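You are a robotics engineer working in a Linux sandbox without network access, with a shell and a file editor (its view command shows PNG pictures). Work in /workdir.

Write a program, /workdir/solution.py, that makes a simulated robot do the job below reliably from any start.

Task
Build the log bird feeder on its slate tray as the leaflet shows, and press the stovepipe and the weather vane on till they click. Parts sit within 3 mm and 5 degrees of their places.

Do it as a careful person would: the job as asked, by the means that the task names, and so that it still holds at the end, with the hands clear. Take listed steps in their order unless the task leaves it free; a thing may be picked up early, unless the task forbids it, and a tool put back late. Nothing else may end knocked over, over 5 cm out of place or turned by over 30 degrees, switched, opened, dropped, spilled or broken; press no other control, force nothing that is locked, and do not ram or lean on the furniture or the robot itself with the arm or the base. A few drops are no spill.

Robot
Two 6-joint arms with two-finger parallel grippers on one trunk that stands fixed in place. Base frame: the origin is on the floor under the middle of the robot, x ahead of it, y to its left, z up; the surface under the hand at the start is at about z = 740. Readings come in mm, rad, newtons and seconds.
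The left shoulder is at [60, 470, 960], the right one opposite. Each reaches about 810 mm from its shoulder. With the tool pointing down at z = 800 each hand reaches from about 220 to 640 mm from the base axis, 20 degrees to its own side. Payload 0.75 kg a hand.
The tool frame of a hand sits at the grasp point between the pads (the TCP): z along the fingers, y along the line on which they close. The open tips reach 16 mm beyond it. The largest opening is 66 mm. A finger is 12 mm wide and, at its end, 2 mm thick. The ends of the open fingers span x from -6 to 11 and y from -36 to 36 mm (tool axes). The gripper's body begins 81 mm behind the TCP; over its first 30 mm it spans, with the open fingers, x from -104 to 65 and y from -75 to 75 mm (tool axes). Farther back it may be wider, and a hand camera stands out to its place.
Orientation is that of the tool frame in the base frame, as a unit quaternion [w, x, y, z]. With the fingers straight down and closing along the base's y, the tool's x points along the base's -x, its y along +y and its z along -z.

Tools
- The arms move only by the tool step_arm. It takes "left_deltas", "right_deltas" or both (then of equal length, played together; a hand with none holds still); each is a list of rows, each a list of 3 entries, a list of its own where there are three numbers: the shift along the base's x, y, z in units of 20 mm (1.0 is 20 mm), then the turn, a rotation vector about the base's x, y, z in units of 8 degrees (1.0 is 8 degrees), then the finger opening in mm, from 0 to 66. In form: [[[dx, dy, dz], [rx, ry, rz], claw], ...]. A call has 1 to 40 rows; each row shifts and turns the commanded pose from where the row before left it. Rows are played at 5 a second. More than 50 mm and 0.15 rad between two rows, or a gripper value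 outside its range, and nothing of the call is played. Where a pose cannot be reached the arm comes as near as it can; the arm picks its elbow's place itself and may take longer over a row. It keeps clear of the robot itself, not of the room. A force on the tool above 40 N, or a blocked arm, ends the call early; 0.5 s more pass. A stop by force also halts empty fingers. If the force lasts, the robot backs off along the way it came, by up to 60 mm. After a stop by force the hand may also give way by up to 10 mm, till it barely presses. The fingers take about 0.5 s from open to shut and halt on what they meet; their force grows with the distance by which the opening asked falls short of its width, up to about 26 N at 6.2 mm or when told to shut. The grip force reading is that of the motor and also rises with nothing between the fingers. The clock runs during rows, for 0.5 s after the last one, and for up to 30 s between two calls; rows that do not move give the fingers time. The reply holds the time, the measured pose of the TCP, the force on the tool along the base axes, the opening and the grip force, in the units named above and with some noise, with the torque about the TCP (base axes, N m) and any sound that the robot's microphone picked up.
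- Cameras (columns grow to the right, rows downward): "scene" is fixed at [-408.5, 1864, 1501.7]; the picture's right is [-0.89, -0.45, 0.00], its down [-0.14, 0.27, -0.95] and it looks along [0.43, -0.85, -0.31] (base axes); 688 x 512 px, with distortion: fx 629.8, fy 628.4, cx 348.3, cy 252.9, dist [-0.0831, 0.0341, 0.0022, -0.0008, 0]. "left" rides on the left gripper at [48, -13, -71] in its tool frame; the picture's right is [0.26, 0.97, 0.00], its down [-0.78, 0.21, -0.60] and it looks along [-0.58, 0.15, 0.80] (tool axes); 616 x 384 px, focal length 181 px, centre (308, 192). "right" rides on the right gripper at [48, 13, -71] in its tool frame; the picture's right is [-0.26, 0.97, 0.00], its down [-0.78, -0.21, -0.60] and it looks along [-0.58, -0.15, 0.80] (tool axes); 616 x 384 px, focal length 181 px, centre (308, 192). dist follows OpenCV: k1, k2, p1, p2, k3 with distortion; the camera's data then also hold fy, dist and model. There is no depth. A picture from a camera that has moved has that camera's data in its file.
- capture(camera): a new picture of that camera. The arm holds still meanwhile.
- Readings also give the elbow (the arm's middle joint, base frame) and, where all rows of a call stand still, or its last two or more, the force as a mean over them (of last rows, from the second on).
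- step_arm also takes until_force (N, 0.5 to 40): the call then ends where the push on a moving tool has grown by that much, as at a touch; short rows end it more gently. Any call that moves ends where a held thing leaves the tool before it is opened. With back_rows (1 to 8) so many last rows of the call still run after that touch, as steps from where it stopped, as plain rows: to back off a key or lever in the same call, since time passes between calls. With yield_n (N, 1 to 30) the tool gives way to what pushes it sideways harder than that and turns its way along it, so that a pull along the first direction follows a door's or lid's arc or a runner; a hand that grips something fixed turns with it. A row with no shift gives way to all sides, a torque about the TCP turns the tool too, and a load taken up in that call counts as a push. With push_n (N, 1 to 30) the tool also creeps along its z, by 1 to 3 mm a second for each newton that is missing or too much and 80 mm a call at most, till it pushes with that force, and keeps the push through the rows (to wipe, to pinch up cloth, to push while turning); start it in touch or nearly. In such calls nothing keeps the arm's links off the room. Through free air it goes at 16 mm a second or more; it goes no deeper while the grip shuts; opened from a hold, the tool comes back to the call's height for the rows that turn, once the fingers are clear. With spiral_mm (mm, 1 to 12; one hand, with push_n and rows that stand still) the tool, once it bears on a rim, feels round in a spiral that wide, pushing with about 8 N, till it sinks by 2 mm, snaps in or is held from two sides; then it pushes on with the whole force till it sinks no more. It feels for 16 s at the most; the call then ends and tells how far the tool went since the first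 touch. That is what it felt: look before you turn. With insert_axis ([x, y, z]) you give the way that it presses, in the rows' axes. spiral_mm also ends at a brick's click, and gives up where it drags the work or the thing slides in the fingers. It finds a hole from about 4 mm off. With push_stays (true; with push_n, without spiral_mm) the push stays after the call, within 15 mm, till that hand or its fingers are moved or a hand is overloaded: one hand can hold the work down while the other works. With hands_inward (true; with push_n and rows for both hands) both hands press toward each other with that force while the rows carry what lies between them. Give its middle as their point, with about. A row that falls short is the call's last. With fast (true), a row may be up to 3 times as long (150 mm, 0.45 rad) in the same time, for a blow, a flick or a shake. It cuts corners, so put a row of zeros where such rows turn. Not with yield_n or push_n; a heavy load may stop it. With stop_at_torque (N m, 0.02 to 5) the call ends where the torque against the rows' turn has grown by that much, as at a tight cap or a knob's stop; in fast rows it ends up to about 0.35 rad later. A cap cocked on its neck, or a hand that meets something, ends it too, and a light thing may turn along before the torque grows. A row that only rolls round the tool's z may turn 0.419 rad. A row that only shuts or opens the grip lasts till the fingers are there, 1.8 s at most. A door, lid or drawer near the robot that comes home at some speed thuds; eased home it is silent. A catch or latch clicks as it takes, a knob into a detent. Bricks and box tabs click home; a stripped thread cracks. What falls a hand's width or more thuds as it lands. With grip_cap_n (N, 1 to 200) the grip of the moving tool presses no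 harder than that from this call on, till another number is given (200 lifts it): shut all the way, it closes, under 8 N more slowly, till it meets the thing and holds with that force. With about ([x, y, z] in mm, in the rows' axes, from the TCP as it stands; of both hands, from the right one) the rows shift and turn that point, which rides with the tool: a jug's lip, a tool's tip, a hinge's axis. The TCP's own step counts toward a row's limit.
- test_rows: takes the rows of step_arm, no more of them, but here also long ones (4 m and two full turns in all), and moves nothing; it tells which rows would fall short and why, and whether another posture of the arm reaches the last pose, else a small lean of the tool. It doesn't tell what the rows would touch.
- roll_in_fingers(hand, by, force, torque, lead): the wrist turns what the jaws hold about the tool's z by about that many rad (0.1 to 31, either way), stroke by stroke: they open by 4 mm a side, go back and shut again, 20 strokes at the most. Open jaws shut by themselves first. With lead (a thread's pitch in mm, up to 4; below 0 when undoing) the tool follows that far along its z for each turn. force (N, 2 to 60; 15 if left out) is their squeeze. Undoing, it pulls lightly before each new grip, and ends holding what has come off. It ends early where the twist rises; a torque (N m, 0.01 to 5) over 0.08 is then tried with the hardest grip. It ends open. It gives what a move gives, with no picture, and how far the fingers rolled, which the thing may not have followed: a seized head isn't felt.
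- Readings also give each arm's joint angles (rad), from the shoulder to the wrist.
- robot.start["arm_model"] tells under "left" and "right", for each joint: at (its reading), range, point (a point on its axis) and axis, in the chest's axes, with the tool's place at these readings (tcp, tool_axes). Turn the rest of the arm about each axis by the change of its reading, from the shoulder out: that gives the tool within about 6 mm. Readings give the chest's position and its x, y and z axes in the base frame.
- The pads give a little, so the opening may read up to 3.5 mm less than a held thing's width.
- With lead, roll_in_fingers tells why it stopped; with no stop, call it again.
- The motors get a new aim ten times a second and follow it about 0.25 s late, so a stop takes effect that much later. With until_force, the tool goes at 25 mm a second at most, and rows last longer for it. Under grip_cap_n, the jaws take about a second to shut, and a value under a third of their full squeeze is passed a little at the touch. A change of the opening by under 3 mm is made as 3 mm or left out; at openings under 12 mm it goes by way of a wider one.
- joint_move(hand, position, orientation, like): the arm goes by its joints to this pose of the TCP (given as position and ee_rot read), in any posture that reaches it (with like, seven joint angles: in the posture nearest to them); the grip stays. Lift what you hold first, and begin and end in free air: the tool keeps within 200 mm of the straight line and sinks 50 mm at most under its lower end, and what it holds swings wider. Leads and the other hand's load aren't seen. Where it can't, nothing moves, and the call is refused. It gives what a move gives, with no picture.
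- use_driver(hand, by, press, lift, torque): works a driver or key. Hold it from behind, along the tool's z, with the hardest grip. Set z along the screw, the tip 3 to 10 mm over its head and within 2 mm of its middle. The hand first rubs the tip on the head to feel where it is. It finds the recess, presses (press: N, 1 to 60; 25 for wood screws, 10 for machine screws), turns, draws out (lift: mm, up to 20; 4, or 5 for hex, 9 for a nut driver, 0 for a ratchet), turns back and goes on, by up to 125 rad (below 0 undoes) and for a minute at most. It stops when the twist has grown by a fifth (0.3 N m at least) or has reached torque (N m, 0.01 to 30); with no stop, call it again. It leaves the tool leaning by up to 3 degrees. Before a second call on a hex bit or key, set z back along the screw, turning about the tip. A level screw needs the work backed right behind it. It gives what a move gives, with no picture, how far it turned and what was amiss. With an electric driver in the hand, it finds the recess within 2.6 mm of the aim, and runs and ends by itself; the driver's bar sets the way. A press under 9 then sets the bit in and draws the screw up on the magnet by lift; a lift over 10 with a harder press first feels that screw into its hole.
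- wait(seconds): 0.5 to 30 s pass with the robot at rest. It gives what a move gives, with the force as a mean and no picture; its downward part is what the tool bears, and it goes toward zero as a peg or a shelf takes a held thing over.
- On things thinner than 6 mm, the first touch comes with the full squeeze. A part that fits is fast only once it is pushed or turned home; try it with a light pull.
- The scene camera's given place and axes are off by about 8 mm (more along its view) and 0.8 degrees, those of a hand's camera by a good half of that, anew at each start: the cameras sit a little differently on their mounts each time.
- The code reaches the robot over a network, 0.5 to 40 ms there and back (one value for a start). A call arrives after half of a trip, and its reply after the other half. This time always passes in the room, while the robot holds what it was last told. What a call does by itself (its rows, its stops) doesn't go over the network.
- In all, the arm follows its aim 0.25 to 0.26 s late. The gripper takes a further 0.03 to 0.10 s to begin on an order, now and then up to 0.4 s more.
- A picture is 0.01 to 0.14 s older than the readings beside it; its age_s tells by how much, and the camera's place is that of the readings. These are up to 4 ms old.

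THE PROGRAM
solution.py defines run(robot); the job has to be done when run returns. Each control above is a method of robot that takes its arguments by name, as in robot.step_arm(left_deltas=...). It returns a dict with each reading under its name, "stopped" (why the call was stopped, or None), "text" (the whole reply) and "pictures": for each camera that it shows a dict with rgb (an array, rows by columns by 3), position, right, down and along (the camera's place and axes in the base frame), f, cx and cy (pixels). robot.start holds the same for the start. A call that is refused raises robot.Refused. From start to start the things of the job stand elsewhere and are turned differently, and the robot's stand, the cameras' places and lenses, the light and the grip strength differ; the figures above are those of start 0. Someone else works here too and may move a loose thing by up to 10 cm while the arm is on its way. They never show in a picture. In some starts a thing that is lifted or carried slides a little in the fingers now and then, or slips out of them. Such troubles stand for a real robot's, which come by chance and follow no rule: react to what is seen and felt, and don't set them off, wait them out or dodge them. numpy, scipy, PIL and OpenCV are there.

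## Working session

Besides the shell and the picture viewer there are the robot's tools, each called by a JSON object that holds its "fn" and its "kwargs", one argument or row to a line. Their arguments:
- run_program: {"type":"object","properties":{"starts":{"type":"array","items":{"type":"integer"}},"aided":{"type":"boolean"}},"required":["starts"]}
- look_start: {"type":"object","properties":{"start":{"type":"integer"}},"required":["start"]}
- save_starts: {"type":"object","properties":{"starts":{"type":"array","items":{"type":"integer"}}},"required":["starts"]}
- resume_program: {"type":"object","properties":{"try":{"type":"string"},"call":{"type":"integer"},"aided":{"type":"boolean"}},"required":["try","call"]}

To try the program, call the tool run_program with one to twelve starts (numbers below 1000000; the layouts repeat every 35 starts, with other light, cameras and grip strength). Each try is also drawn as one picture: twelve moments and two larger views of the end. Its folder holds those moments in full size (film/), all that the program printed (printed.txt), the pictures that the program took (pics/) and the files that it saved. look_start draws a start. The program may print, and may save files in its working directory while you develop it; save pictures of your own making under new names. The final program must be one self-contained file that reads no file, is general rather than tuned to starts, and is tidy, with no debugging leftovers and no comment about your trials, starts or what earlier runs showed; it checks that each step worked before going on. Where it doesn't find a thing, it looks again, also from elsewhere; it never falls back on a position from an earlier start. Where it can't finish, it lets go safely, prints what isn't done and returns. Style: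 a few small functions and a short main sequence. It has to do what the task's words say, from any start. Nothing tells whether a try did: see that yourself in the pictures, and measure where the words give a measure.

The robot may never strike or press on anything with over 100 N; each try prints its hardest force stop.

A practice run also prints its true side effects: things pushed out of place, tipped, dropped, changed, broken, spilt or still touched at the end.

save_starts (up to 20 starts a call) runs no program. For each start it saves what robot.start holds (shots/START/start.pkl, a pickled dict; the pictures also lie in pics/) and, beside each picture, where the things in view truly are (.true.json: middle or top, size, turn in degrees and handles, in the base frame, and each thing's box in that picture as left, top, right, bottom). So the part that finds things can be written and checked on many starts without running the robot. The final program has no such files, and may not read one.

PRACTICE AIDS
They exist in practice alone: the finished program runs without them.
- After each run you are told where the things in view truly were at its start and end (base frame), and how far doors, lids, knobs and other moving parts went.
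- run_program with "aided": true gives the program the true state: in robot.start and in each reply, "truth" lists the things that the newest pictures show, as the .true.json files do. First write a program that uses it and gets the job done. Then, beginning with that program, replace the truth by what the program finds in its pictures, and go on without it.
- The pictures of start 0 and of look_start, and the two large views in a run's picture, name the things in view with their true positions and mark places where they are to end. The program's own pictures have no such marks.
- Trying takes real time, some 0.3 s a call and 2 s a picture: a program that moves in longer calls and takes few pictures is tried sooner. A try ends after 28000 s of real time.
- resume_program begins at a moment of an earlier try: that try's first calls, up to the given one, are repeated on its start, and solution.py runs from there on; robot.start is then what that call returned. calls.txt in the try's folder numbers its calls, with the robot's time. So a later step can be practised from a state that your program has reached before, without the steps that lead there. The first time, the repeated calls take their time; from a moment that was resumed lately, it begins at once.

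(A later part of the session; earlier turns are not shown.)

```bash
cd /workdir; wc -l dev/src/*; cat dev/src/60_handle.py
```

```text
   37 dev/src/00_head.py
  136 dev/src/10_geometry.py
  101 dev/src/15_parts.py
  160 dev/src/20_vision.py
  211 dev/src/25_search.py
  271 dev/src/30_arm.py
   86 dev/src/40_setup.py
  137 dev/src/45_site.py
  235 dev/src/50_plan.py
  439 dev/src/60_handle.py
   33 dev/src/70_main.py
 1846 total
# ---------------------------------------------------------------- taking and setting down

def squarings(held):
    """The poses in the hand that the flat pads can turn a part to: a flat face, or else a round side, against them."""
    x, y, z = held[:3, :3].T
    faces = unit(np.array([x, y, z, y + z, y - z]))
    for normal in [*faces, *-faces, *(unit(Y - axis[1] * axis) for axis in (x, z) if abs(axis[1]) < 0.62)]:
        if normal[1] > 0.78:
            squared = pose(rotation=turn(unit(np.cross(normal, Y)) * np.arccos(min(normal[1], 1)))) @ held
            yield shifted(squared, -Y * squared[1, 3])


def locate_load(site, arm, view, guesses=()):
    """Measure how the part sits in the fingers; tells whether it was seen there."""
    loads = [arm.load.at(arm.tool @ frame) for frame in [*guesses, arm.load.frame]]
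    if arm.load.name == 'perch':
        found, seen = snap(view, loads[:1], site.besides(), (4, 1, 1, 0.1, 1.5, 1), (12, 8, 4, 2, 2), loads[0].frame)
    else:
        hinge, fitting = arm.tool @ pose(TIPS - 4 * Z), (site.besides(), (3, 2, 3, 4, 6, 4), (12, 8, 4, 2, 2), arm.tool)
        found, seen = snap(view, loads, *fitting)
        if found < 0.75:
            tilts = [seen.at(hinge @ pose(rotation=spin(Y, tilt)) @ inv(hinge) @ loads[0].frame) for tilt in (12, -12, 25, -25)]
            twists = [seen.at(seen.frame @ pose(rotation=spin(Z, twist))) for twist in (15, -15, 30, -30) * (seen.name == 'vane')]
            better, turned = snap(view, twists + tilts, *fitting)
            found, seen = max((found, seen), (better - 0.2, turned), key=merit)
    dbg('    load', found, misfit(inv(arm.tool) @ seen.frame @ inv(arm.load.frame), np.eye(4)))
    show('load %.2f' % found, view, [seen], site.besides())
    if arm.gap < EMPTY:
        raise Setback(f'the {seen.name} has slipped out')
    sure = found > (0.55 if 'log' in seen.name else 0.4)
    arm.load = seen.at(inv(arm.tool) @ (seen if sure else loads[0]).frame)
    return sure


def approach(site, part, arm, grasp, opening):
    """Have a close look at a part and bring the fingers to it; gives the part as seen."""
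    site.go(arm, standoff(part.frame @ grasp), opening=opening)
    view = arm.look()
    site.refresh(view, part)
    found, seen = snap_loose(view, part, site.besides(part), (20, 12, 8, 4, 2, 2), True)
    quality = found * agreement(view, seen, site.besides(part))[0]
    dbg('    look %.2f' % quality, misfit(seen.frame, part.frame))
    show('pick %.2f' % quality, view, [seen], site.besides(part))
    if quality < (0.6 if 'log' in part.name else 0.33 if part.name == 'perch' else 0.42) or taken(seen.heart, site.besides(part), 0):
        site.refind(view, part)
        raise Setback(f'the {part.name} is not where it was')
    lowest, tool = moved(seen.frame, seen.shape.corners)[:, 2].min(), seen.frame @ grasp
    known = site.loose[site.loose.index(part)] = seen.at(raised(seen.frame, (TABLE - lowest) * (lowest < TABLE + 6)))
    if abs(misfit(seen.frame, part.frame)).max() > 12 or np.isinf(arm.strain(known.frame @ grasp)):
        raise Setback(f'the {part.name} has moved')
    arm.glide(tool @ pose((0, 0, -25)), tool, step=8, rests=2)
    return known, seen


def take(site, part, arm, grasp):
    """Pinch a part and lift it."""
    width = 60 if 'gable' in part.name and abs(grasp[0, 1]) > 0.7 else WIDTH[part.name]
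    site.tried.append((part.name, arm, grasp))
    known, seen = approach(site, part, arm, grasp, min(round(width + 12), 66))
    tool = seen.frame @ grasp
    arm.settle(tool, (1.5, 1.5, 1.5))
    if abs(tool[2, 1]) > 0.3:  # the lower finger is near the table, and closing makes room to go deeper
        arm.grip(round(width + 6))
        arm.settle(tool @ pose((0, 0, 3)), (2, 2, 1))
    arm.grip(0, grip_cap_n=200)
    dbg('    gap', arm.gap, misfit(arm.tool, tool))
    if not -4 < arm.gap - width < 8:
        raise Setback(f'the fingers missed the {part.name}')
    site.loose.remove(known)
    arm.load = seen.at(inv(arm.tool) @ seen.frame)
    arm.glide(raised(arm.tool, 40), step=10, rests=2)
    if not locate_load(site, arm, arm.look(), squarings(arm.load.frame)) and part.name != 'perch':
        arm.glide(tool, step=6, rests=2)
        let_go(site, arm)
        raise Setback(f'the {part.name} was taken badly')


def drag(site, log, arm, stance, shift):
    """Press the shut fingertips into a log's notch and draw it along the table."""
    known, seen = approach(site, log, arm, stance, 0)
    tool = raised(seen.frame @ stance, -6)
    site.loose.remove(known)
    site.lost.append(seen.at(shifted(seen.frame, shift / 2)))
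    arm.glide(tool, shifted(tool, shift), step=4, rests=2)
    dbg('    dragged', shift, diff(arm.tool, shifted(tool, shift)))
    arm.glide(raised(arm.tool, 50), step=8)


def fetch(site, name):
    """Take a part of a kind; but first deal with a part that is misplaced or out of reach, or that lies in the way."""
    site.search({thing.name for thing in site.lost} | ({name} - {thing.name for thing in site.loose}))
    if not (parts := [thing for thing in site.loose if thing.name == name]):
        raise Failure(f'no {name} was found')
    for thing in (thing for thing in site.loose if misplaced(site, thing)):
        if move := route_for(site, thing.name, thing).start([thing], direct=thing.name == name):
            return take(site, *move)
        if 'log' in thing.name and not site.tray.holds(thing.heart, 8) and (pull := tow(site, thing)):
            return drag(site, thing, *pull)
    if move := route_for(site, name).start(parts):
        return take(site, *move)
    for thing in hindrances(site, parts):
        if move := route_for(site, thing.name).start([thing], direct=False):
            return take(site, *move)
    for log in parts * ('log' in name):
        if pull := tow(site, log):
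            return drag(site, log, *pull)
    site.lose(parts[0])
    raise Setback(f'no {name} can be reached')


def let_go(site, arm):
    """Open the fingers and draw the hand up; the part counts as lost till it is seen again."""
    site.lost.append(arm.held)
    arm.load = None
    arm.grip(min(round(arm.gap + 13), 66))
    arm.glide(raised(arm.tool, 20), raised(arm.tool @ pose((0, 0, -20)), 35), step=8, rests=2)


def set_down(site, arm, spot):
    """Put the held part on a free spot of the table, or as near over it as the hand gets."""
    site.go(arm, arm.bringing(raised(spot, 40)))
    locate_load(site, arm, arm.look())
    tool = arm.bringing(spot)
    tool = raised(tool, max(Relief(site.besides()).dip(tool, *hand_points(opening_for(arm.load.name))) - 2, -1))
    arm.glide(raised(tool, 15), tool, step=5, rests=2)
    arm.settle(tool, (9, 9, 2))
    let_go(site, arm)
    part = site.lost.pop()
    site.loose.append(part.at(shifted(spot, (part.frame - spot)[:3, 3] * (1, 1, 0))))


# ---------------------------------------------------------------- building

def survey(site, arm, place, tray=None):
    """Measure the load and the tray in one picture; gives the tray's frame, which stays as given if it is hidden."""
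    view = arm.look()
    if not locate_load(site, arm, view):
        raise Setback(f'the {arm.load.name} is not seen in the hand')
    if (tray := site.sight(view, place[:3, 3], [arm.held], tray, tray)) is None:
        site.refind_tray()
        raise Setback('the tray was not in its place')
    if np.isinf(arm.strain(arm.bringing(tray @ place))):
        raise Setback(f'the {arm.load.name} cannot reach its place as it is held')
    return tray


def thread(site, arm, tray, rim):
    """Circle with the held part on the pins' tips, wider and wider, till it sinks onto them; gives the tray's frame."""
    centre = np.array([0, 0, -8.0])
    arm.glide(*(arm.bringing(tray @ raised(rim, height)) for height in (7, -7)), step=3)
    for count in range(24):
        if count % 6 == 0:
            tray = survey(site, arm, rim, tray)
        error = (arm.held.frame - tray @ rim)[:3, 3]
        dbg('      thread', count, centre, error)
        if error[2] < -4.5:
            return survey(site, arm, rim, tray) if count % 6 else tray
        if count > 5 and norm(error[:2]) > 11:
            break
        centre[:2] = (centre - (0.3 if count % 6 else 0.7) * error)[:2].clip(-6, 6)
        leads = [centre + (2 + count / 5) * spin(Z, 130 * count + angle) @ X for angle in (0, 45, 90)]
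        arm.follow([arm.joints(arm.bringing(shifted(tray @ rim, lead))) for lead in leads])
    raise Setback(f'the {arm.load.name} did not go on')


def lower(arm, seat):
    """Take the held part down its pins; gives the height at which it stopped."""
    while (height := arm.held.frame[2, 3] - seat[2, 3]) > 2.5:
        arm.glide(arm.bringing(raised(seat, max(height - 25, -3))), step=5)
        dbg('      lower', diff(arm.held.frame, seat))
        if arm.held.frame[2, 3] - seat[2, 3] > height - 1:
            break
    return height


def holes(name):
    return np.outer((-1, 1), PINNED.get(name, 0) * X)


def check_pins(part, rim, depth):
    """Make sure that each hole of a part has sunk onto its pin by this much."""
    error = moved(part.frame, holes(part.name)) - moved(rim, holes(part.name))
    dbg('    threaded', misfit(part.frame, rim))
    if norm(error[:, :2], axis=1).max() > 5 or error[:, 2].max() > -depth or norm(misfit(part.frame, rim)[3:5]) > 14:
        raise Setback(f'the {part.name} is not on its pins')


def insert(site, arm, route, place):
    """Bring the held part over its place and down into it."""
    aside = 120 * SIGN[arm.side] * (route.name == 'roof')
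    site.go(arm, arm.bringing(site.tray.frame @ shifted(place, (0, aside, route.slide + HOVER))))
    tray = survey(site, arm, place)
    if route.name == 'perch':
        tool = arm.bringing(tray @ shifted(place, (-3.5, 0, 8)))
        arm.glide(raised(tool, 8), tool, step=4, rests=2)
        return arm.settle(tool, (1.2, 1.2, 3))
    rim = raised(place, route.slide)
    if aside:
        site.go(arm, arm.bringing(tray @ raised(rim, HOVER)))
    arm.glide(arm.bringing(tray @ raised(rim, 7)), step=5, rests=2)
    tray = thread(site, arm, survey(site, arm, place, tray), rim)
    check_pins(arm.held, tray @ rim, 2)
    points, margins = hand_points(opening_for(route.name))
    drop = np.clip(route.relief.dip(arm.bringing(site.tray.frame @ place), points, margins), 0, route.allowed + 3)
    if route.name in PRESSED:
        return lower(arm, pose(moved(tray, place[:3, 3] + drop * Z), arm.held.frame[:3, :3]))
    for _ in range(3):
        if lower(arm, tray @ raised(place, drop)) < 7:
            break
        tray = survey(site, arm, rim, tray)
        check_pins(arm.held, tray @ rim, 8)


def view_aslant(site, arm, swerve):
    """A slanting picture of the place that is due and the tray's frame in it, or None for both."""
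    name, place, _ = site.due
    part = Thing(name, site.tray.frame @ place)
    stances = product((200, 240, 300), (0,), (35, 20), np.multiply((1, 0.5), swerve * SIGN[arm.side]))
    with site.including(part):
        view = site.look_at(arm, part.frame[:3, 3], stances)
        return view, view and site.sight(view, place[:3, 3])


def measure(view, part, others):
    """A part as a picture shows it near its seat, as (quality, thing)."""
    return fit(view, [part], others, (1.5, 1.5, 3, 2, 3, 3), (12, 8, 4, 2, 2), part.frame)


def seated(seen, part):
    return np.all(abs(misfit(seen.frame, part.frame)) < (5 if part.name in PRESSED else (2.5, 2.5, 3, 3, 2.5, 2.5)))


def judge(view, part, others, slide):
    """What suits a picture best, as (quality, thing): a part in its seat, hanging above it, or with one end beside its pin."""
    quality, seen = measure(view, part, others)
    dbg('    inspect', quality, misfit(seen.frame, part.frame))
    if quality > (0.25 if part.name in PRESSED else 0.9) and seated(seen, part):
        return quality, seen
    frames = [raised(part.frame, height) for height in np.arange(4, slide + 4, 8)]
    frames += [part.frame @ pose(hole + 4 * Z, spin(Z, yaw)) @ pose(-hole) for hole, yaw in product(holes(part.name), (12, -12))]
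    rival, stuck = fit(view, [part.at(frame) for frame in frames], others, (2, 2, 5, 7, 7, 3), (12, 8, 4, 2, 2))
    dbg('    rival', rival, misfit(stuck.frame, part.frame))
    return (rival, stuck) if rival > quality + 0.06 else (quality, seen)


def inspect(site):
    """Whether the part that is due sits in its place, seen if need be from two sides; one that is stuck there is loose."""
    name, place, slide = site.due
    arm, needed, stuck = min(site.arms, key=lambda arm: arm.parked), 0.25 if name in PRESSED else 0.55, []
    for swerve in (0, 35):
        view, tray = view_aslant(site, arm, swerve)
        if tray is None:
            site.refind_tray()
            continue
        part, others = Thing(name, tray @ place), site.feeder(tray) + site.loose
        quality, seen = judge(view, part, others, slide)
        show('inspect %.2f' % quality, view, [seen], others)
        if seated(seen, part) and quality > max([needed, *map(merit, stuck)]):
            return True
        if not seated(seen, part) and misfit(seen.frame, part.frame)[2] > -4:
            dbg('    hanging', quality, misfit(seen.frame, part.frame))
            stuck.append((quality * site.credit(seen), seen))
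    site.loose += [seen for quality, seen in sorted(stuck, key=merit)[-1:] if quality > needed]
    return False


def stance_costs(site, part, tools):
    """For each arm, the effort of bringing its fingertips down to each of these poses at a part."""
    relief = Relief(site.besides(part))
    return np.array([effort(arm, relief, opening_for(part.name), tools, raised(tools, 35)) + tools[:, 2, 2] for arm in site.arms])


def perch_heights(view, seat):
    """How far above its seat the bright top of the perch is seen against the slate, towards either end."""
    heights, skyward = np.arange(-6, 16, 0.25), unit(np.cross(X, moved(inv(seat), view.camera[:3, 3])))
    result = []
    for end in (-1, 1):
        points = np.arange(22, 43, 2)[:, None, None] * end * X + heights[:, None] * Z + 6 * np.sign(skyward[2]) * skyward
        profile = np.median(view.colours(view.pixels(moved(seat, points)))[..., 0], axis=0)
        edge = 6 + np.argmax(profile[:-12] - profile[12:])
        result.append(heights[edge] if profile[edge - 6] > 1.35 * profile[edge + 6] else np.nan)
    return np.array(result)


def nudge(site, place, end):
    """Push an end of the perch off the cradle's wall with the shut fingertips, so that it drops in."""
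    part = Thing('perch', site.tray.frame @ place)
    stances = np.array([pinch((82 * end, place[1, 3], 30.5), yaw, roll, pitch, 0)
                        for yaw, roll, pitch in product((0, 180), (0, 15, -15, 30, -30), PITCHES[:9])])
    costs = stance_costs(site, part, site.tray.frame @ stances) + [[0.3 * arm.parked] for arm in site.arms]
    if np.isfinite(costs.min()):
        side, index = np.unravel_index(costs.argmin(), costs.shape)
        arm, stance = site.arms[side], stances[index]
        site.go(arm, site.tray.frame @ raised(stance, 30), opening=24)
        tray = site.sight(arm.look(), stance[:3, 3], [part], otherwise=site.tray.frame)
        arm.glide(tray @ stance, step=6, rests=2, opening=0)
        arm.settle(tray @ stance, (4, 2, 1.5))
        arm.glide(tray @ shifted(stance, -22 * end * X), step=3, rests=2)
        dbg('    nudged', end, arm.side, diff(arm.tool, tray @ shifted(stance, -22 * end * X)))
        arm.glide(tray @ shifted(stance, (-16 * end, 0, 12)), tray @ shifted(stance, (-16 * end, 0, 45)), step=8)


def seat_perch(site, place):
    """Work the perch, dropped with its near end on the wall, into both cradles."""
    end = -1
    for swerve in (-35, -50):
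        with suppress(Setback):
            nudge(site, place, end)
        view, tray = view_aslant(site, site.arms[int(place[1, 3] < 0)], swerve)
        heights = np.full(2, np.nan) if tray is None else perch_heights(view, tray @ place)
        dbg('    perch', heights)
        show('perch', view, [Thing('perch', site.tray.frame @ place if tray is None else tray @ place)], site.besides())
        if -1.5 < heights.min() and heights.max() < 4 and np.ptp(heights) < 2.5:
            return
        end = np.sign(heights[1] - heights[0]) if np.ptp(heights) > 1.5 else -end
    wedged = heights.min() > 3 and np.ptp(heights) < 2.5  # it then stands on edge
    site.loose.append(Thing('perch', site.tray.frame @ place @ pose(2 * Z, spin(X, -45 * np.sign(place[1, 3]) * wedged))))
    raise Setback('the perch does not lie in its cradles')


def straighten(arm, tool):
    """Turn the vane on its pin by pinching the fish between the flat pads."""
    arm.glide(raised(tool, 15), step=5, rests=2)
    arm.settle(raised(tool, 15), (0.8, 0.8, 3))
    arm.grip(0, grip_cap_n=200)
    arm.grip(20)


def press(site, arm, part, stance):
    """Press the pipe or the vane straight down with the fingertips, harder and harder, till it clicks."""
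    place, tray = inv(site.tray.frame) @ part.frame, site.tray.frame
    site.go(arm, raised(part.frame @ stance, 35), opening=20)
    for height in (16, 6):
        view = arm.look()
        if (tray := site.sight(view, place[:3, 3], [], tray, tray if height < 10 else None)) is None:
            raise Setback('the feeder is not in its place')
        if part.name == 'vane':
            quality, seen = measure(view, part.at(tray @ place), site.feeder(tray))
            dbg('    vane', quality, misfit(seen.frame, tray @ place))
            show('vane %.2f' % quality, view, [seen], site.feeder(tray))
            if quality < 0.4 or abs(misfit(seen.frame, tray @ place)[5]) > 2:
                straighten(arm, tray @ place @ stance)
        arm.glide(raised(tray @ place @ stance, height), step=5, rests=2)
    tool, lead = tray @ place @ stance, np.zeros(2)
    arm.grip(9)
    arm.settle(raised(tool, 4), (1, 1, 4))
    for force in (1.5, 3, *range(5, 30, 3)):
        error = (tool - arm.tool)[:3, 3]
        lead += 0.5 * (error[:2] - error[:2].clip(-0.8, 0.8))
        arm.push(shifted(tool, (*lead, -error[2])), force)
        dbg('    push', force, diff(arm.tool, tool), np.array(arm.reply[arm.side + '_mean force']), arm.gap)
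        if arm.clicked:
            break


def press_home(site, name, place):
    """Press the pipe or the vane till it clicks, from another side each time."""
    tried = np.zeros((len(site.arms), len(stances := pressings(name))))
    for _ in range(5):
        part = Thing(name, site.tray.frame @ place)
        costs = stance_costs(site, part, part.frame @ stances)
        if any(arm.clicked for arm in site.arms) or np.isinf(costs.min()):
            break
        side, stance = np.unravel_index((costs + tried).argmin(), costs.shape)
        arm, tried[side] = site.arms[side], tried[side] + 0.5 * (stances[:, :3, 2] @ stances[stance, :3, 2] > 0.95)
        dbg('  press', arm.side, costs[side, stance], stances[stance, :3, 2])
        with suppress(Setback), site.including(part):
            press(site, arm, part, stances[stance])
        with suppress(Setback):
            arm.glide(raised(arm.tool, 3), rests=2)
            arm.glide(raised(arm.tool, 40), step=6, opening=16)
        if not arm.clicked and not inspect(site):
            raise Setback(f'the {name} is off its pin')
    if not any(arm.clicked for arm in site.arms):
        raise Failure(f'the {name} did not click')


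def secure(site):
    """Finish off the part that has been put in its place, and count it as built."""
    name, place, _ = site.due
    if name == 'perch':
        seat_perch(site, place)
    elif name in PRESSED:
        press_home(site, name, place)
    site.built.append(Thing(name, site.tray.frame @ place))


def deliver(site, arm, may_insert):
    """Put the held part in its place, or else on the table for a better grasp; tells whether it went in its place."""
    route = route_for(site, arm.load.name)
    due = route.name == site.due[0]
    if not (due and may_insert) or (place := route.place(arm)) is None:
        if (spot := route.spot(arm, apart=not due)) is None:
            raise Failure(f'there is nowhere to put the {route.name}')
        dbg('  stage', spot[:3, 3], heading(spot))
        set_down(site, arm, spot)
        return False
    for hand in site.arms:
        hand.clicked = False
    try:
        insert(site, arm, route, place)
    except Setback:
        if not arm.clicked:
            raise
    let_go(site, arm)
    return True


def recover(site):
    """After a setback, get the hands free and empty."""
    for arm in (arm for arm in site.arms if not arm.parked):
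        if arm.load and arm.gap < EMPTY:
            site.lost.append(arm.held)
            arm.load = None
        with suppress(Setback):
            if not arm.load:
                arm.grip(max(arm.opening, min(arm.gap + 12, 66), 30))
        with suppress(Setback):
            arm.glide(raised(arm.tool @ pose((0, 0, -10 * (not arm.load))), 25), step=8)


def install(site):
    """Fetch the part that is due and build it in; what is done next always follows from what is known by then."""
    name, deliveries, site.tried = site.due[0], 0, []
    for site.attempt in range(40):
        try:
            if arm := next((arm for arm in site.arms if arm.load), None):
                deliveries += 1
                if deliver(site, arm, deliveries <= 2) and name not in PINNED:
                    return secure(site)
            elif site.attempt and site.missing()[name] and inspect(site):
                return secure(site)
            else:
                deliveries = 0
                fetch(site, name)
        except Setback as setback:
            dbg('  SETBACK', setback)
            recover(site)
    raise Failure(f'the {name} would not go into its place')
```

```bash
cd /workdir; cat dev/src/45_site.py; cat dev/src/15_parts.py
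```

```text
# ---------------------------------------------------------------- keeping track of the table

class Site:
    """What is known of the table: the tray with what is built on it, and the things that lie around."""

    def __init__(self, arms, tray):
        self.arms, self.built, self.loose = arms, [Thing('tray', tray)], []
        self.lost, self.doubted, self.tried, self.attempt = [], [], [], 0

    @property
    def tray(self):
        return self.built[0]

    @property
    def due(self):
        """The leaflet's next step."""
        return STEPS[len(self.built) - 1]

    def besides(self, *things):
        return [thing for thing in self.built + self.loose if thing not in things]

    @contextmanager
    def including(self, part):
        """Reckon for a while with a part that is neither loose nor built yet."""
        self.loose.append(part)
        try:
            yield
        finally:
            self.loose.remove(part)

    def feeder(self, tray):
        """The tray and what is built on it, as they stand when the tray has this frame."""
        return [thing.at(tray @ inv(self.tray.frame) @ thing.frame) for thing in self.built]

    def sight(self, view, point, others=(), expected=None, otherwise=None):
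        """The tray's frame as a camera sees it around a point on it, if it does; the map follows it."""
        tray = level(self.tray.frame if expected is None else expected)
        motion, found = align(view, self.feeder(tray), [*self.loose, *others], tray @ pose(point),
                              (3, 3, 0.25, 0.25, 0.25, 0.7), (12, 8, 4, 2, 2))
        dbg('    sight %.2f' % found, diff(motion @ tray @ pose(point), tray @ pose(point)))
        show('sight %.2f' % found, view, self.feeder(motion @ tray), [*self.loose, *others])
        if found < 0.35:
            return otherwise
        tray = motion @ tray
        if abs(misfit(level(tray), self.tray.frame)).max() > 1.5:
            self.built = self.feeder(level(tray))
        return tray

    def refind_tray(self):
        """Look for the tray from above, with a free hand."""
        for arm, roll in product(self.arms, (0, 70, -70)):
            view = None if arm.load else self.look_at(arm, self.tray.heart, [(330, roll)])
            seen = view and spot_tray(view, [self.tray.frame], self.feeder)
            if seen is not None and self.sight(view, np.zeros(3), [], seen) is not None:
                return
        raise Failure('the tray is no longer seen')

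    def missing(self):
        return KIT - Counter(thing.name for thing in self.built + self.loose)

    def go(self, arm, goal, **options):
        """Swing one arm to a pose, with the other one out of its way."""
        relief = Relief(self.besides())
        for other in self.arms:
            if other is not arm:
                other.park(relief)
        arm.swing(goal, relief, **options)

    def lose(self, thing):
        dbg('    lost', thing.name, thing.heart)
        self.loose = [other for other in self.loose if other is not thing]
        self.lost.append(thing)
        self.doubted.append(thing.heart)

    def credit(self, thing):
        """How far a find is to be trusted, in view of those at its place that came to nothing."""
        return 0.8 ** sum(norm(thing.heart - point) < 25 for point in self.doubted)

    def refresh(self, view, *skipped):
        """Follow up the loose things that a picture should show and does not."""
        for thing in [thing for thing in self.loose if thing not in skipped and thing.name != 'leaflet']:
            if norm(thing.heart - view.camera[:3, 3]) < 330:
                suits, share = agreement(view, thing, self.besides(thing))
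                if share > 0.7 and suits < 0.3:
                    dbg('    refresh', thing.name, thing.heart, suits, share)
                    self.refind(view, thing)

    def refind(self, view, thing):
        """Look for a loose thing around its last place; gives it as found, or None."""
        for quality, seen in find([view], thing.name, self.besides(thing), centre=thing.heart, reach=130, tumbled=True):
            dbg('    refound', thing.name, seen.heart, quality)
            if quality > 0.5:
                self.loose[self.loose.index(thing)] = seen
                return seen
        return self.lose(thing)

    def look_at(self, arm, point, stances):
        """A picture of a point from the first stance that the hand can take, or None."""
        relief, (points, margins) = Relief(self.besides()), hand_points(66)
        for goal in (arm.viewpoint(point, *stance) for stance in stances):
            if goal is not None and relief.dip(goal, points, margins + 2) < 0:
                self.go(arm, goal, opening=66)
                return arm.look()
        return None

    def views(self, targets, distance):
        """Pictures of points on the table, each given with a roll of the hand and taken by the nearer arm."""
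        views = [self.look_at(arm, np.array([x, y, TABLE]), [(distance, roll * SIGN[arm.side])])
                 for arm in sorted(self.arms, key=lambda arm: arm.parked) for (x, y), roll in targets if y * SIGN[arm.side] >= 0]
        return [view for view in views if view is not None]

    def rounds(self):
        """Sets of pictures, each with the quality that a find must have: first where things were lost, then everywhere."""
        for thing, (distance, roll) in product(self.lost, ((250, 0), (330, 80))):
            yield self.views([(thing.heart[:2], roll)], distance), 0.5
        middle = self.tray.frame[1, 3]
        spots = [(300, 370, 0), (310, 130, 0), (480, 400, -40), (650, 390, 0), (620, 150, 0), (510, 250, 60)]
        for distance, twist, needed in ((270, 0, 0.47), (310, 70, 0.42), (230, -70, 0.3)):
            targets = [((x, middle + sign * y), roll + twist) for sign in (1, -1) for x, y, roll in spots]
            yield self.views(targets + [((310, middle), twist - 40), ((650, middle), twist + 40)], distance), needed

    def search(self, names, tumbled=True):
        """Look round till all things of these kinds are known, or all views are tried."""
        rounds = self.rounds()
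        while any(name in names for name in self.missing()):
            views, needed = next(rounds, (None, None))
            if views is None:
                break
            for view in views:
                self.refresh(view)
            for name, count in self.missing().items():
                fits = [(quality * self.credit(seen), seen)
                        for quality, seen in find(views, name, self.besides(), count + 1, tumbled=tumbled)]
                dbg('   search', name, len(views), [(round(quality, 2), seen.heart[:2].round().tolist()) for quality, seen in fits])
                bar = needed + 0.2 * ('log' in name and not tumbled)
                self.loose += [seen for quality, seen in sorted(fits, key=merit, reverse=True)[:count] if quality > bar]
        self.lost = []
# ---------------------------------------------------------------- the parts, as measured

def log_solids(wood, hole):
    """A notched log along x with a hole on either side of its middle."""
    core = rod([(-hole - 14, 11.8), (hole + 14, 11.8)], 2.7)
    core[:, 2] = np.where(abs(core[:, 2]) > 5.5, np.sign(core[:, 2]) * 6, core[:, 2])
    solids = [(wood, core), (wood, rod([(14 - hole, 11.8), (hole - 14, 11.8)], 2.7))]
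    for end in (1, -1):
        solids.append((wood, rod([(end * (hole + x), r) for x, r in [(14, 11.8), (21, 11.8), (22, 10.8)]], 2.7)))
        solids.append(('grain', rod([(end * (hole + x), 10.5) for x in (22, 22.05)], 2.7)))
        solids += [disc(end * hole, z, 3.4) for z in both(6)]
    return solids


def gable_solids(paint, pin):
    face = [(-30, 8), (30, 8), (30, 38.5), (7, 53), (-7, 53), (-30, 38.5)]
    spike = lathe([(53, pin), (85.5, pin), (87, pin - 1)])
    return log_solids('pine', 45) + [(paint, plate(face, 11.8)), ('brass', spike)]


def roof_solids():
    """The origin is on top of the ridge beam, and x runs from the small hole to the large one."""
    slope = [(12, -20.6), (73, -61.7), (69.5, -66), (12, -26.6)]
    solids = [('pine', box(both(66), both(12), (-22, 0))), disc(-35, 0, 4.3), disc(35, 0, 6.25)]
    return solids + [('green', np.array([(x, side * y, z) for x in both(66) for y, z in slope])) for side in (1, -1)]


def vane_solids():
    """The origin is at the mouth of the socket, and x points to the fish's head."""
    body = [(19.3, 37.2), (11.6, 43), (-0.3, 44.7), (-12.8, 37.2), (-0.8, 29.6), (12.1, 31.4)]
    tail = [(-12.3, 37.2), (-20.6, 43.4), (-20.6, 29.6)]
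    solids = lathe([(0, 8), (17.7, 8)]), lathe([(17.7, 1.9), (30.6, 1.9)], sides=8), plate(body, 1.6), plate(tail, 1.6)
    return [('copper', points) for points in solids]


def pipe_solids():
    profiles = [(0, 9), (30.5, 9)], [(30.5, 6), (33.4, 6)], [(33.4, 13), (34, 13), (42.5, 0.5)]
    return [('iron', lathe(profile)) for profile in profiles]


def tray_solids():
    """The origin is on top of the slate, and x points away from the red rail."""
    solids = [('slate', box(both(72), both(105), (-0.5, 0))), ('black', box(both(72), both(105), (-11.5, -0.5))),
              ('black', box(both(30), both(60), (-14, -11.5))),
              ('red', box((-72, -64), both(80), (0, 8))), ('pine', box((66, 72), both(80), (0, 8)))]
    cradle = [box((48, 64), (82, 104), (0, 16)), box((59, 64), (82, 104), (16, 24.5)),
              box((48, 59), (82, 86), (16, 24.5)), box((48, 59), (100, 104), (16, 24.5))]
    for x, y in [(1, 1), (1, -1), (-1, 1), (-1, -1)]:
        solids.append(('brass', lathe([(0, 2.5), (91.5, 2.5), (93.3, 1)], 35 * x, 45 * y)))
        solids += [('pine', block * (x, y, 1)) for block in cradle]
    return solids


def leaflet_solids():
    """The leaning card, known by its picture of the feeder from above; the origin is on its bottom edge."""
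    printed = [('green', 0.6, (7, 36), (15, 77)), ('green', 0.6, (-36, -7), (15, 77)), ('pine', 0.6, (-7, 7), (15, 77)),
               ('ink', 0.3, both(51), (11, 81)), ('table', 0.0, (-91, 329), (0, 297))]
    return [(colour, box((-raised, 1), across, up) @ spin(Y, 30).T) for colour, raised, across, up in printed]


SHAPES = {name: Shape(solids) for name, solids in {
    'tray': tray_solids(),
    'leaflet': leaflet_solids(),
    'perch': [('birch', rod([(-58, 5.3), (-57.3, 6), (57.3, 6), (58, 5.3)], 2, 16))],
    'long log': log_solids('pine', 45),
    'short log': log_solids('walnut', 35),
    'red gable': gable_solids('red', 3),
    'green gable': gable_solids('green', 5),
    'roof': roof_solids(),
    'vane': vane_solids(),
    'pipe': pipe_solids(),
}.items()}

KIT = Counter({'leaflet': 1, 'roof': 1, 'red gable': 1, 'green gable': 1, 'long log': 6, 'short log': 6, 'perch': 2,
               'pipe': 1, 'vane': 1})
REVERSIBLE = 'perch', 'long log', 'short log', 'red gable', 'green gable'
PINNED = {'long log': 45, 'short log': 35, 'red gable': 45, 'green gable': 45, 'roof': 35}  # from the middle to each hole
PRESSED = 'pipe', 'vane'
RESTS = {name: [np.eye(3)] for name in SHAPES}
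RESTS['pipe'] = [spin(Y, 83)]
RESTS['red gable'] = RESTS['green gable'] = [np.eye(3), spin(X, 95.3)]
RESTS['vane'] += [spin(X, 90) @ spin(Z, roll) for roll in (0, 180, -16, 16, 164, 196)]


def leaflet_steps():
    """The parts in the leaflet's order, each with its place on the tray and how far it slides down into it."""
    for y in both(93):
        yield 'perch', pose((0, y, 22)), 8.5
    for z in (12, 36, 60):
        for x in both(-35):
            yield 'long log', pose((x, 0, z), spin(Z, 90)), 99.3 - z
        for y in both(45):
            yield 'short log', pose((0, y, z + 12)), 87.3 - z
    yield 'green gable', pose((35, 0, 84), spin(Z, 90)), 15.3
    yield 'red gable', pose((-35, 0, 84), spin(Z, 90)), 15.3
    yield 'roof', pose((0, 0, 161)), 32
    yield 'pipe', pose((35, 0, 161)), 10
    yield 'vane', pose((-35, 0, 161), spin(Z, 90)), 10


STEPS = list(leaflet_steps())
```

```bash
cd /workdir; cat dev/src/50_plan.py dev/src/70_main.py
```

```text
# ---------------------------------------------------------------- choosing grasps and routes

WIDTH = {'perch': 12, 'long log': 23.6, 'short log': 23.6, 'red gable': 11.8, 'green gable': 11.8, 'roof': 24, 'pipe': 18,
         'vane': 16}
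PITCHES = 0, 12, -12, 22, -22, 30, -30, 37, -37, 43, -43, 49, -49
SLANTS = [side * pitch for pitch in (36, 42, 52, 60, 70, 85, 100, 115, 130, 138) for side in (1, -1)]
HOVER, HANDOVER, EMPTY = 22, 4.0, 5


def opening_for(name):
    return round(WIDTH[name] + 12)


def pinch(point, yaw, roll, pitch, beyond):
    """The tool pose that pinches a point of a part, with the fingertips somewhat beyond it."""
    rotation = spin(Z, yaw) @ spin(X, roll) @ spin(Y, pitch) @ DOWNWARD
    return pose(point - rotation @ (TIPS - beyond * Z), rotation)


def roomy(points):
    """Whether points in the tool's frame keep their distance from the camera and the gripper's body."""
    return norm(points - (48, 0, -71), axis=1).min() > 38 and points[:, 2].min() > -66


def socket_grasps(name):
    """Pinches of the pipe's or the vane's socket, each with its cost."""
    for yaw, skew, roll, pitch in product((0, 180), (0, 16, -16, 30, -30, 40, -40), (0, 20, -20, 35, -35), SLANTS):
        cost = abs(skew) / 20 + abs(roll) / 5 + (abs(pitch) - 35) / 15 + 6 * (abs(pitch) < 50)
        yield pinch((0, 0, 11), yaw + skew + 90 * (name == 'vane'), roll, pitch, 5.5 - abs(skew) / 16), cost
    for yaw, skew, pitch in product((0, 180) * (name == 'vane'), (0, 16, -16), PITCHES):
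        yield pinch((0, 0, 10.5), yaw + skew, 0, pitch, 5), abs(skew) / 40 + (pitch / 45) ** 2


def beam_grasps(name):
    """Pinches across a long part, each with its cost; the last ones serve to set a fallen part upright."""
    height, beyond = {'perch': (-2, 2), 'roof': (-10, 3)}.get(name, (42, 10) if 'gable' in name else (-3, 4))
    spans, skews, rolls = (0, 10, -10), (0,) if name == 'roof' else (0, 15, -15), (0, 10, -10)
    if 'log' in name or name == 'perch':
        spans, skews, rolls = spans + (20, -20, 50, -50), skews + (28, -28), (0, 12, -12, 24, -24, 36, -36)
    if name == 'perch':
        spans, rolls = spans + (35, -35), rolls + (30, -30)
    for span, yaw, skew, roll, pitch in product(spans, (0, 180), skews, rolls, PITCHES):
        cost = abs(span) / 12 + abs(skew) / 5 + abs(roll) / 6 + (pitch / 45) ** 2
        if cost < (13 if name == 'perch' else 9.5):
            yield pinch((span, 0, height + abs(roll) / 10), yaw + skew, roll, pitch, beyond), cost
    for yaw, pitch in product((0, 180), (0, 12, -12, 22, -22, 37, -37, 43, -43, 49, -49, 55, -55)):
        for span, roll, beyond in product((0, 12, -12, 50, -50) * ('log' in name), (0, 45, -45, 90, -90), (4, -1)):
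            yield pinch((span, 0, 0), yaw, roll, pitch, beyond), 6.2 - abs(pitch) / 200 + abs(span) / 25 - beyond / 3
        for slant in (pitch, pitch + 95, pitch - 95) * ('gable' in name):
            yield pinch((0, 0, 26), yaw + 90, 0, slant, 4), 4.5 + abs(slant) / 200


@cache
def grasps(name):
    """The tool poses in a part's frame that hold it, and how much each is to be avoided."""
    options = [(tool, cost) for tool, cost in (socket_grasps if name in PRESSED else beam_grasps)(name)
               if roomy(moved(inv(tool), SHAPES[name].filling))]
    return tuple(np.array(column) for column in zip(*sorted(options, key=itemgetter(1))))


def pressings(name):
    """The tool poses in a part's frame in which the fingertips bear on it from above, on either side of its axis."""
    height, yaws = (40, range(0, 360, 20)) if name == 'pipe' else (17.7, (0, 180))
    return np.array([pinch((0, 0, height), yaw, 0, pitch, 0) @ pose((4 * np.sign(pitch), 0, 0))
                     for pitch, yaw in product(PITCHES, yaws)])


def likenesses(name, place):
    """The poses in which a part looks the same as in its place."""
    yaws = range(0, 360, 15) if name == 'pipe' else (0, 180) if name in REVERSIBLE else (0,)
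    rolls = (0, 12, -12, 24, -24, 36, -36) if name == 'perch' else (0,)
    return np.array([place @ pose(rotation=spin(Z, yaw) @ spin(X, roll)) for yaw, roll in product(yaws, rolls)])


def standoff(tools):
    """Where the hand stops for a last look before it takes a part."""
    return raised(tools @ pose((0, 0, -45)), 15)


def effort(arm, relief, opening, tools, approaches, allowed=2.0):
    """How awkward it is to bring the hand to each pose from its approach; infinite where it cannot be done."""
    cost = np.where(tools[..., 2, 2] < -0.3, 3 * np.maximum(arm.strain(tools), arm.strain(approaches)), np.inf)
    possible, (points, margins) = np.isfinite(cost), hand_points(opening)
    tight, wide = (relief.dip(tools[possible], points, margins + more).clip(0) for more in (0, 1))
    tight = np.maximum(tight, relief.dip(approaches[possible], points, margins))
    cost[possible] += np.where(tight > allowed, np.inf, 0.15 * tight + 0.05 * wide.clip(0, 25))
    return cost


class Route:
    """The ways of getting a kind of part into its place, at once or by way of free spots on the table."""

    def __init__(self, site, name, place, slide, relief):
        self.site, self.name, self.slide, self.relief = site, name, slide, relief
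        self.places = likenesses(name, place)
        self.allowed = 16 if 'log' in name and slide > 40 else 2
        self.grasps, self.costs = grasps(name)
        self.rests = [resting(name, way) for way in RESTS[name] + [spin(Y, 90), spin(Y, -90)] * ('log' in name)]

    def staleness(self, arm):
        """For each grasp, an extra cost that grows each time its like is tried in the same step."""
        axes = [abs(grasp[:3, 2]) for name, hand, grasp in self.site.tried if (name, hand) == (self.name, arm)]
        return 0.6 * np.sum(abs(self.grasps[:, :3, 2]) @ np.reshape(axes, (-1, 3)).T > 0.99, axis=1)

    def placing(self, arm, held, leeway=0):
        """The effort of placing, for each likeness of the place and each of these grasps."""
        tools = self.site.tray.frame @ self.places[:, None] @ held
        costs = effort(arm, self.relief, opening_for(self.name), tools, raised(tools, self.slide + HOVER), self.allowed + leeway)
        return costs + 4 * abs(tools[..., 2, 1]) * (self.name == 'perch')  # its flats should go in upright

    def taking(self, arm, relief, frames, held, allowed=2):
        tools = frames[..., None, :, :] @ held
        return effort(arm, relief, opening_for(self.name), tools, standoff(tools), allowed)

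    @cached_property
    def finish(self):
        """For each arm and grasp, the cost of placing with it; crooked grasps will not do."""
        result, square = {}, self.costs < 4
        for arm in self.site.arms:
            result[arm] = np.full(len(self.costs), np.inf)
            result[arm][square] = self.placing(arm, self.grasps[square]).min(axis=0) + (self.costs + self.staleness(arm))[square]
        return result

    @cached_property
    def spots(self):
        """Free places on the table where the part could be set down."""
        random, middle = np.random.default_rng([len(self.site.built), self.site.attempt]), self.site.tray.frame[1, 3]
        draws = random.uniform((270, middle - 400, 0, 1 - len(self.rests)), (650, middle + 400, 360, len(self.rests)), (8000, 4))
        spots = np.array([pose((x, y, 0), spin(Z, yaw)) @ self.rests[max(int(way), 0)] for x, y, yaw, way in draws])
        return spots[self.relief.free(spots, self.name)][:600]

    @cached_property
    def onward(self):
        """For each spot, the cost of getting the part from there into its place."""
        tables, cost = {}, np.full(len(self.spots), np.inf)
        handy = np.hstack([np.flatnonzero((rest @ self.grasps)[:, 2, 2] < -0.5)[:60] for rest in self.rests])
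        for arm, finish in self.finish.items():
            chosen = np.union1d(np.argsort(finish + self.costs)[:24], handy)
            tables[arm] = chosen, self.taking(arm, self.relief, self.spots, self.grasps[chosen])
        for _ in range(3):
            for arm, (chosen, table) in tables.items():
                rest = np.minimum(self.finish[arm][chosen], (table + cost[:, None]).min(axis=0) + HANDOVER)
                cost = np.minimum(cost, (table + self.costs[chosen] + rest).min(axis=1))
        return cost

    def staging(self, arm, held, allowed=2):
        """The cost of going on by way of each spot, for each of these grasps; a part that stands tall may fall."""
        tallness = (self.spots[:, 2, 3] - self.rests[0][2, 3]).clip(0) / 8
        return self.taking(arm, self.relief, self.spots, held, allowed) + (self.onward.clip(0, 100) + tallness)[:, None] + HANDOVER

    def start(self, parts, direct=True, ignored=()):
        """The best first move with one of the parts, as (part, arm, grasp), or None."""
        picks = {}
        for part in parts:
            relief = Relief(self.site.besides(part, *ignored))
            for arm in self.site.arms:
                picks[part, arm] = self.taking(arm, relief, part.frame, self.grasps) + self.costs + self.staleness(arm)
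        totals = {key: costs + (self.finish[key[1]] if direct else np.inf) for key, costs in picks.items()}
        if min(total.min() for total in totals.values()) > HANDOVER + 3:
            for key in sorted(picks, key=lambda key: picks[key].min())[:4]:
                chosen = np.argsort(picks[key])[:40]
                staged = picks[key][chosen] + self.staging(key[1], self.grasps[chosen]).min(axis=0)
                totals[key][chosen] = np.minimum(totals[key][chosen], staged)
        best = min(totals, key=lambda key: totals[key].min())
        dbg('  start', self.name, best[0].heart, best[1].side, 'cost %.1f' % totals[best].min(), 'grasp %.1f' % self.costs[totals[best].argmin()], 'direct' if np.isclose(totals[best].min(), (picks[best] + self.finish[best[1]])[totals[best].argmin()]) else 'staged')
        return (*best, self.grasps[totals[best].argmin()]) if totals[best].min() < 100 else None

    def place(self, arm):
        """The pose on the tray in which the held part can go into its place, or None."""
        costs = self.placing(arm, inv(arm.load.frame)[None], leeway=3)[:, 0]
        askew = abs(arm.load.frame[1, 1]) < 0.85 or abs(moved(inv(arm.load.frame), TIPS)[0]) > 32
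        return None if askew and self.name in PINNED or np.isinf(costs.min()) else self.places[costs.argmin()]

    def spot(self, arm, apart):
        """The best spot to set the held part down on, perhaps well apart from the other things, or None."""
        hearts = np.array([thing.heart for thing in self.site.besides()])
        crowding = 0.2 * apart * (160 - norm(self.spots[:, None, :2, 3] - hearts[:, :2], axis=2).min(axis=1)).clip(0)
        for allowed in (2, 12, 60):
            costs = self.staging(arm, inv(arm.load.frame)[None], allowed)[:, 0] + crowding
            if costs.min() < (100 if allowed == 2 else np.inf):
                return self.spots[costs.argmin()]
        return None


def route_for(site, name, *gone):
    """The route of a part: to the next place if its kind is due, else to the last place of its kind."""
    steps = STEPS[len(site.built) - 1:]
    index = 0 if steps[0][0] == name else max(index for index, step in enumerate(steps) if step[0] == name)
    coming = [Thing(kind, site.tray.frame @ place) for kind, place, _ in steps[:index]]
    return Route(site, *steps[index], Relief(site.besides(*gone) + coming))


def misplaced(site, part):
    """Whether a loose part lies on the tray, or where the growing feeder will make it hard to take."""
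    if part.name == 'leaflet' or norm((part.heart - site.tray.heart)[:2]) > 260:
        return False
    last = max(index for index, step in enumerate(STEPS) if step[0] == part.name)
    feeder = [Thing(kind, site.tray.frame @ place) for kind, place, _ in STEPS[:last]]
    fixed, (held, costs) = [thing for thing in site.besides() if thing.name in ('tray', 'leaflet')], grasps(part.name)
    tools = part.frame @ held
    now, later = (min((effort(arm, relief, opening_for(part.name), tools, standoff(tools)) + costs).min() for arm in site.arms)
                  for relief in (Relief(fixed + site.built), Relief(fixed + feeder)))
    return site.tray.holds(part.heart, 8) or later >= max(now + 3, 9)


def hindrances(site, parts):
    """The loose things that are in the way of the hand that would take one of the parts, the worst first."""
    others = [thing for thing in site.loose if thing.name != 'leaflet' and thing not in parts]
    if not (move := route_for(site, parts[0].name).start(parts, ignored=others)):
        return []
    tool = move[0].frame @ move[2]
    tools, (points, margins) = np.array([tool, standoff(tool)]), hand_points(opening_for(parts[0].name))
    return sorted(others, key=lambda other: -Relief([other]).dip(tools, points, margins).max())[:3]


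def tow(site, log):
    """How to steer a log nearer by one of its notches, as (arm, tool pose in its frame, shift), or None."""
    relief, options = Relief(site.besides(log)), []
    leans = np.array([pinch((0, 0, 0), *angles, 0) for angles in product(range(0, 360, 10), range(-45, 46, 10), PITCHES)])
    for arm, end in product(site.arms, (1, -1)):
        ahead = end * spin(Z, heading(log.frame)) @ X
        notch = log.heart + (log.shape.high[0] - 22) * ahead + 9 * Z
        tools = shifted(leans, notch)
        costs = effort(arm, relief, 0, tools, standoff(tools)) + 3 * leans[:, 2, 2]
        tools, costs = tools[np.argsort(costs)[:40]], np.sort(costs)[:40]
        for swerve, length in product((0, 18, -18, 35, -35), (40, 70, 100)):
            shift = length * spin(Z, swerve) @ ahead
            before, after = norm(np.array([notch, notch + shift]) - shoulder(arm.side), axis=1)
            trailing = pose(notch + shift, spin(Z, swerve * length / 150)) @ pose(-notch) @ log.frame
            if after < before - 10 and relief.free(between(log.frame, trailing, 35), log.name).all():
                way = np.array([shifted(tools, share * shift) for share in (0.25, 0.5, 0.75, 1)])
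                totals = costs + effort(arm, relief, 0, way, raised(way, 50)).max(axis=0) + after / 10
                options.append((totals.min(), arm, inv(log.frame) @ tools[totals.argmin()], shift))
    best = min(options, key=merit, default=(np.inf,))
    return best[1:] if np.isfinite(best[0]) else None
# ---------------------------------------------------------------- the job

def get_ready(robot):
    """Calibrate the arms, and find the tray and the parts."""
    arms = [Arm(robot, side) for side in SIGN]
    site = Site(arms, calibrate(arms))
    site.search(KIT, tumbled=False)
    return site


def withdraw(site):
    """Put down whatever is still held, and take both hands away from the work."""
    for arm in site.arms:
        with suppress(Setback, Failure):
            if arm.load and (spot := route_for(site, arm.load.name).spot(arm, apart=True)) is not None:
                set_down(site, arm, spot)
        with suppress(Setback, Failure):
            if arm.load:
                let_go(site, arm)
            arm.park(Relief(site.besides()))


def run(robot):
    site = None
    try:
        site = get_ready(robot)
        for _ in STEPS:
            install(site)
    except (Failure, Setback, robot.Refused) as reason:
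        remaining = STEPS[len(site.built) - 1:] if site else STEPS
        print(f'Stopped, because {reason}. Not done: {", ".join(name for name, _, _ in remaining)}.')
    if site:
        withdraw(site)
```

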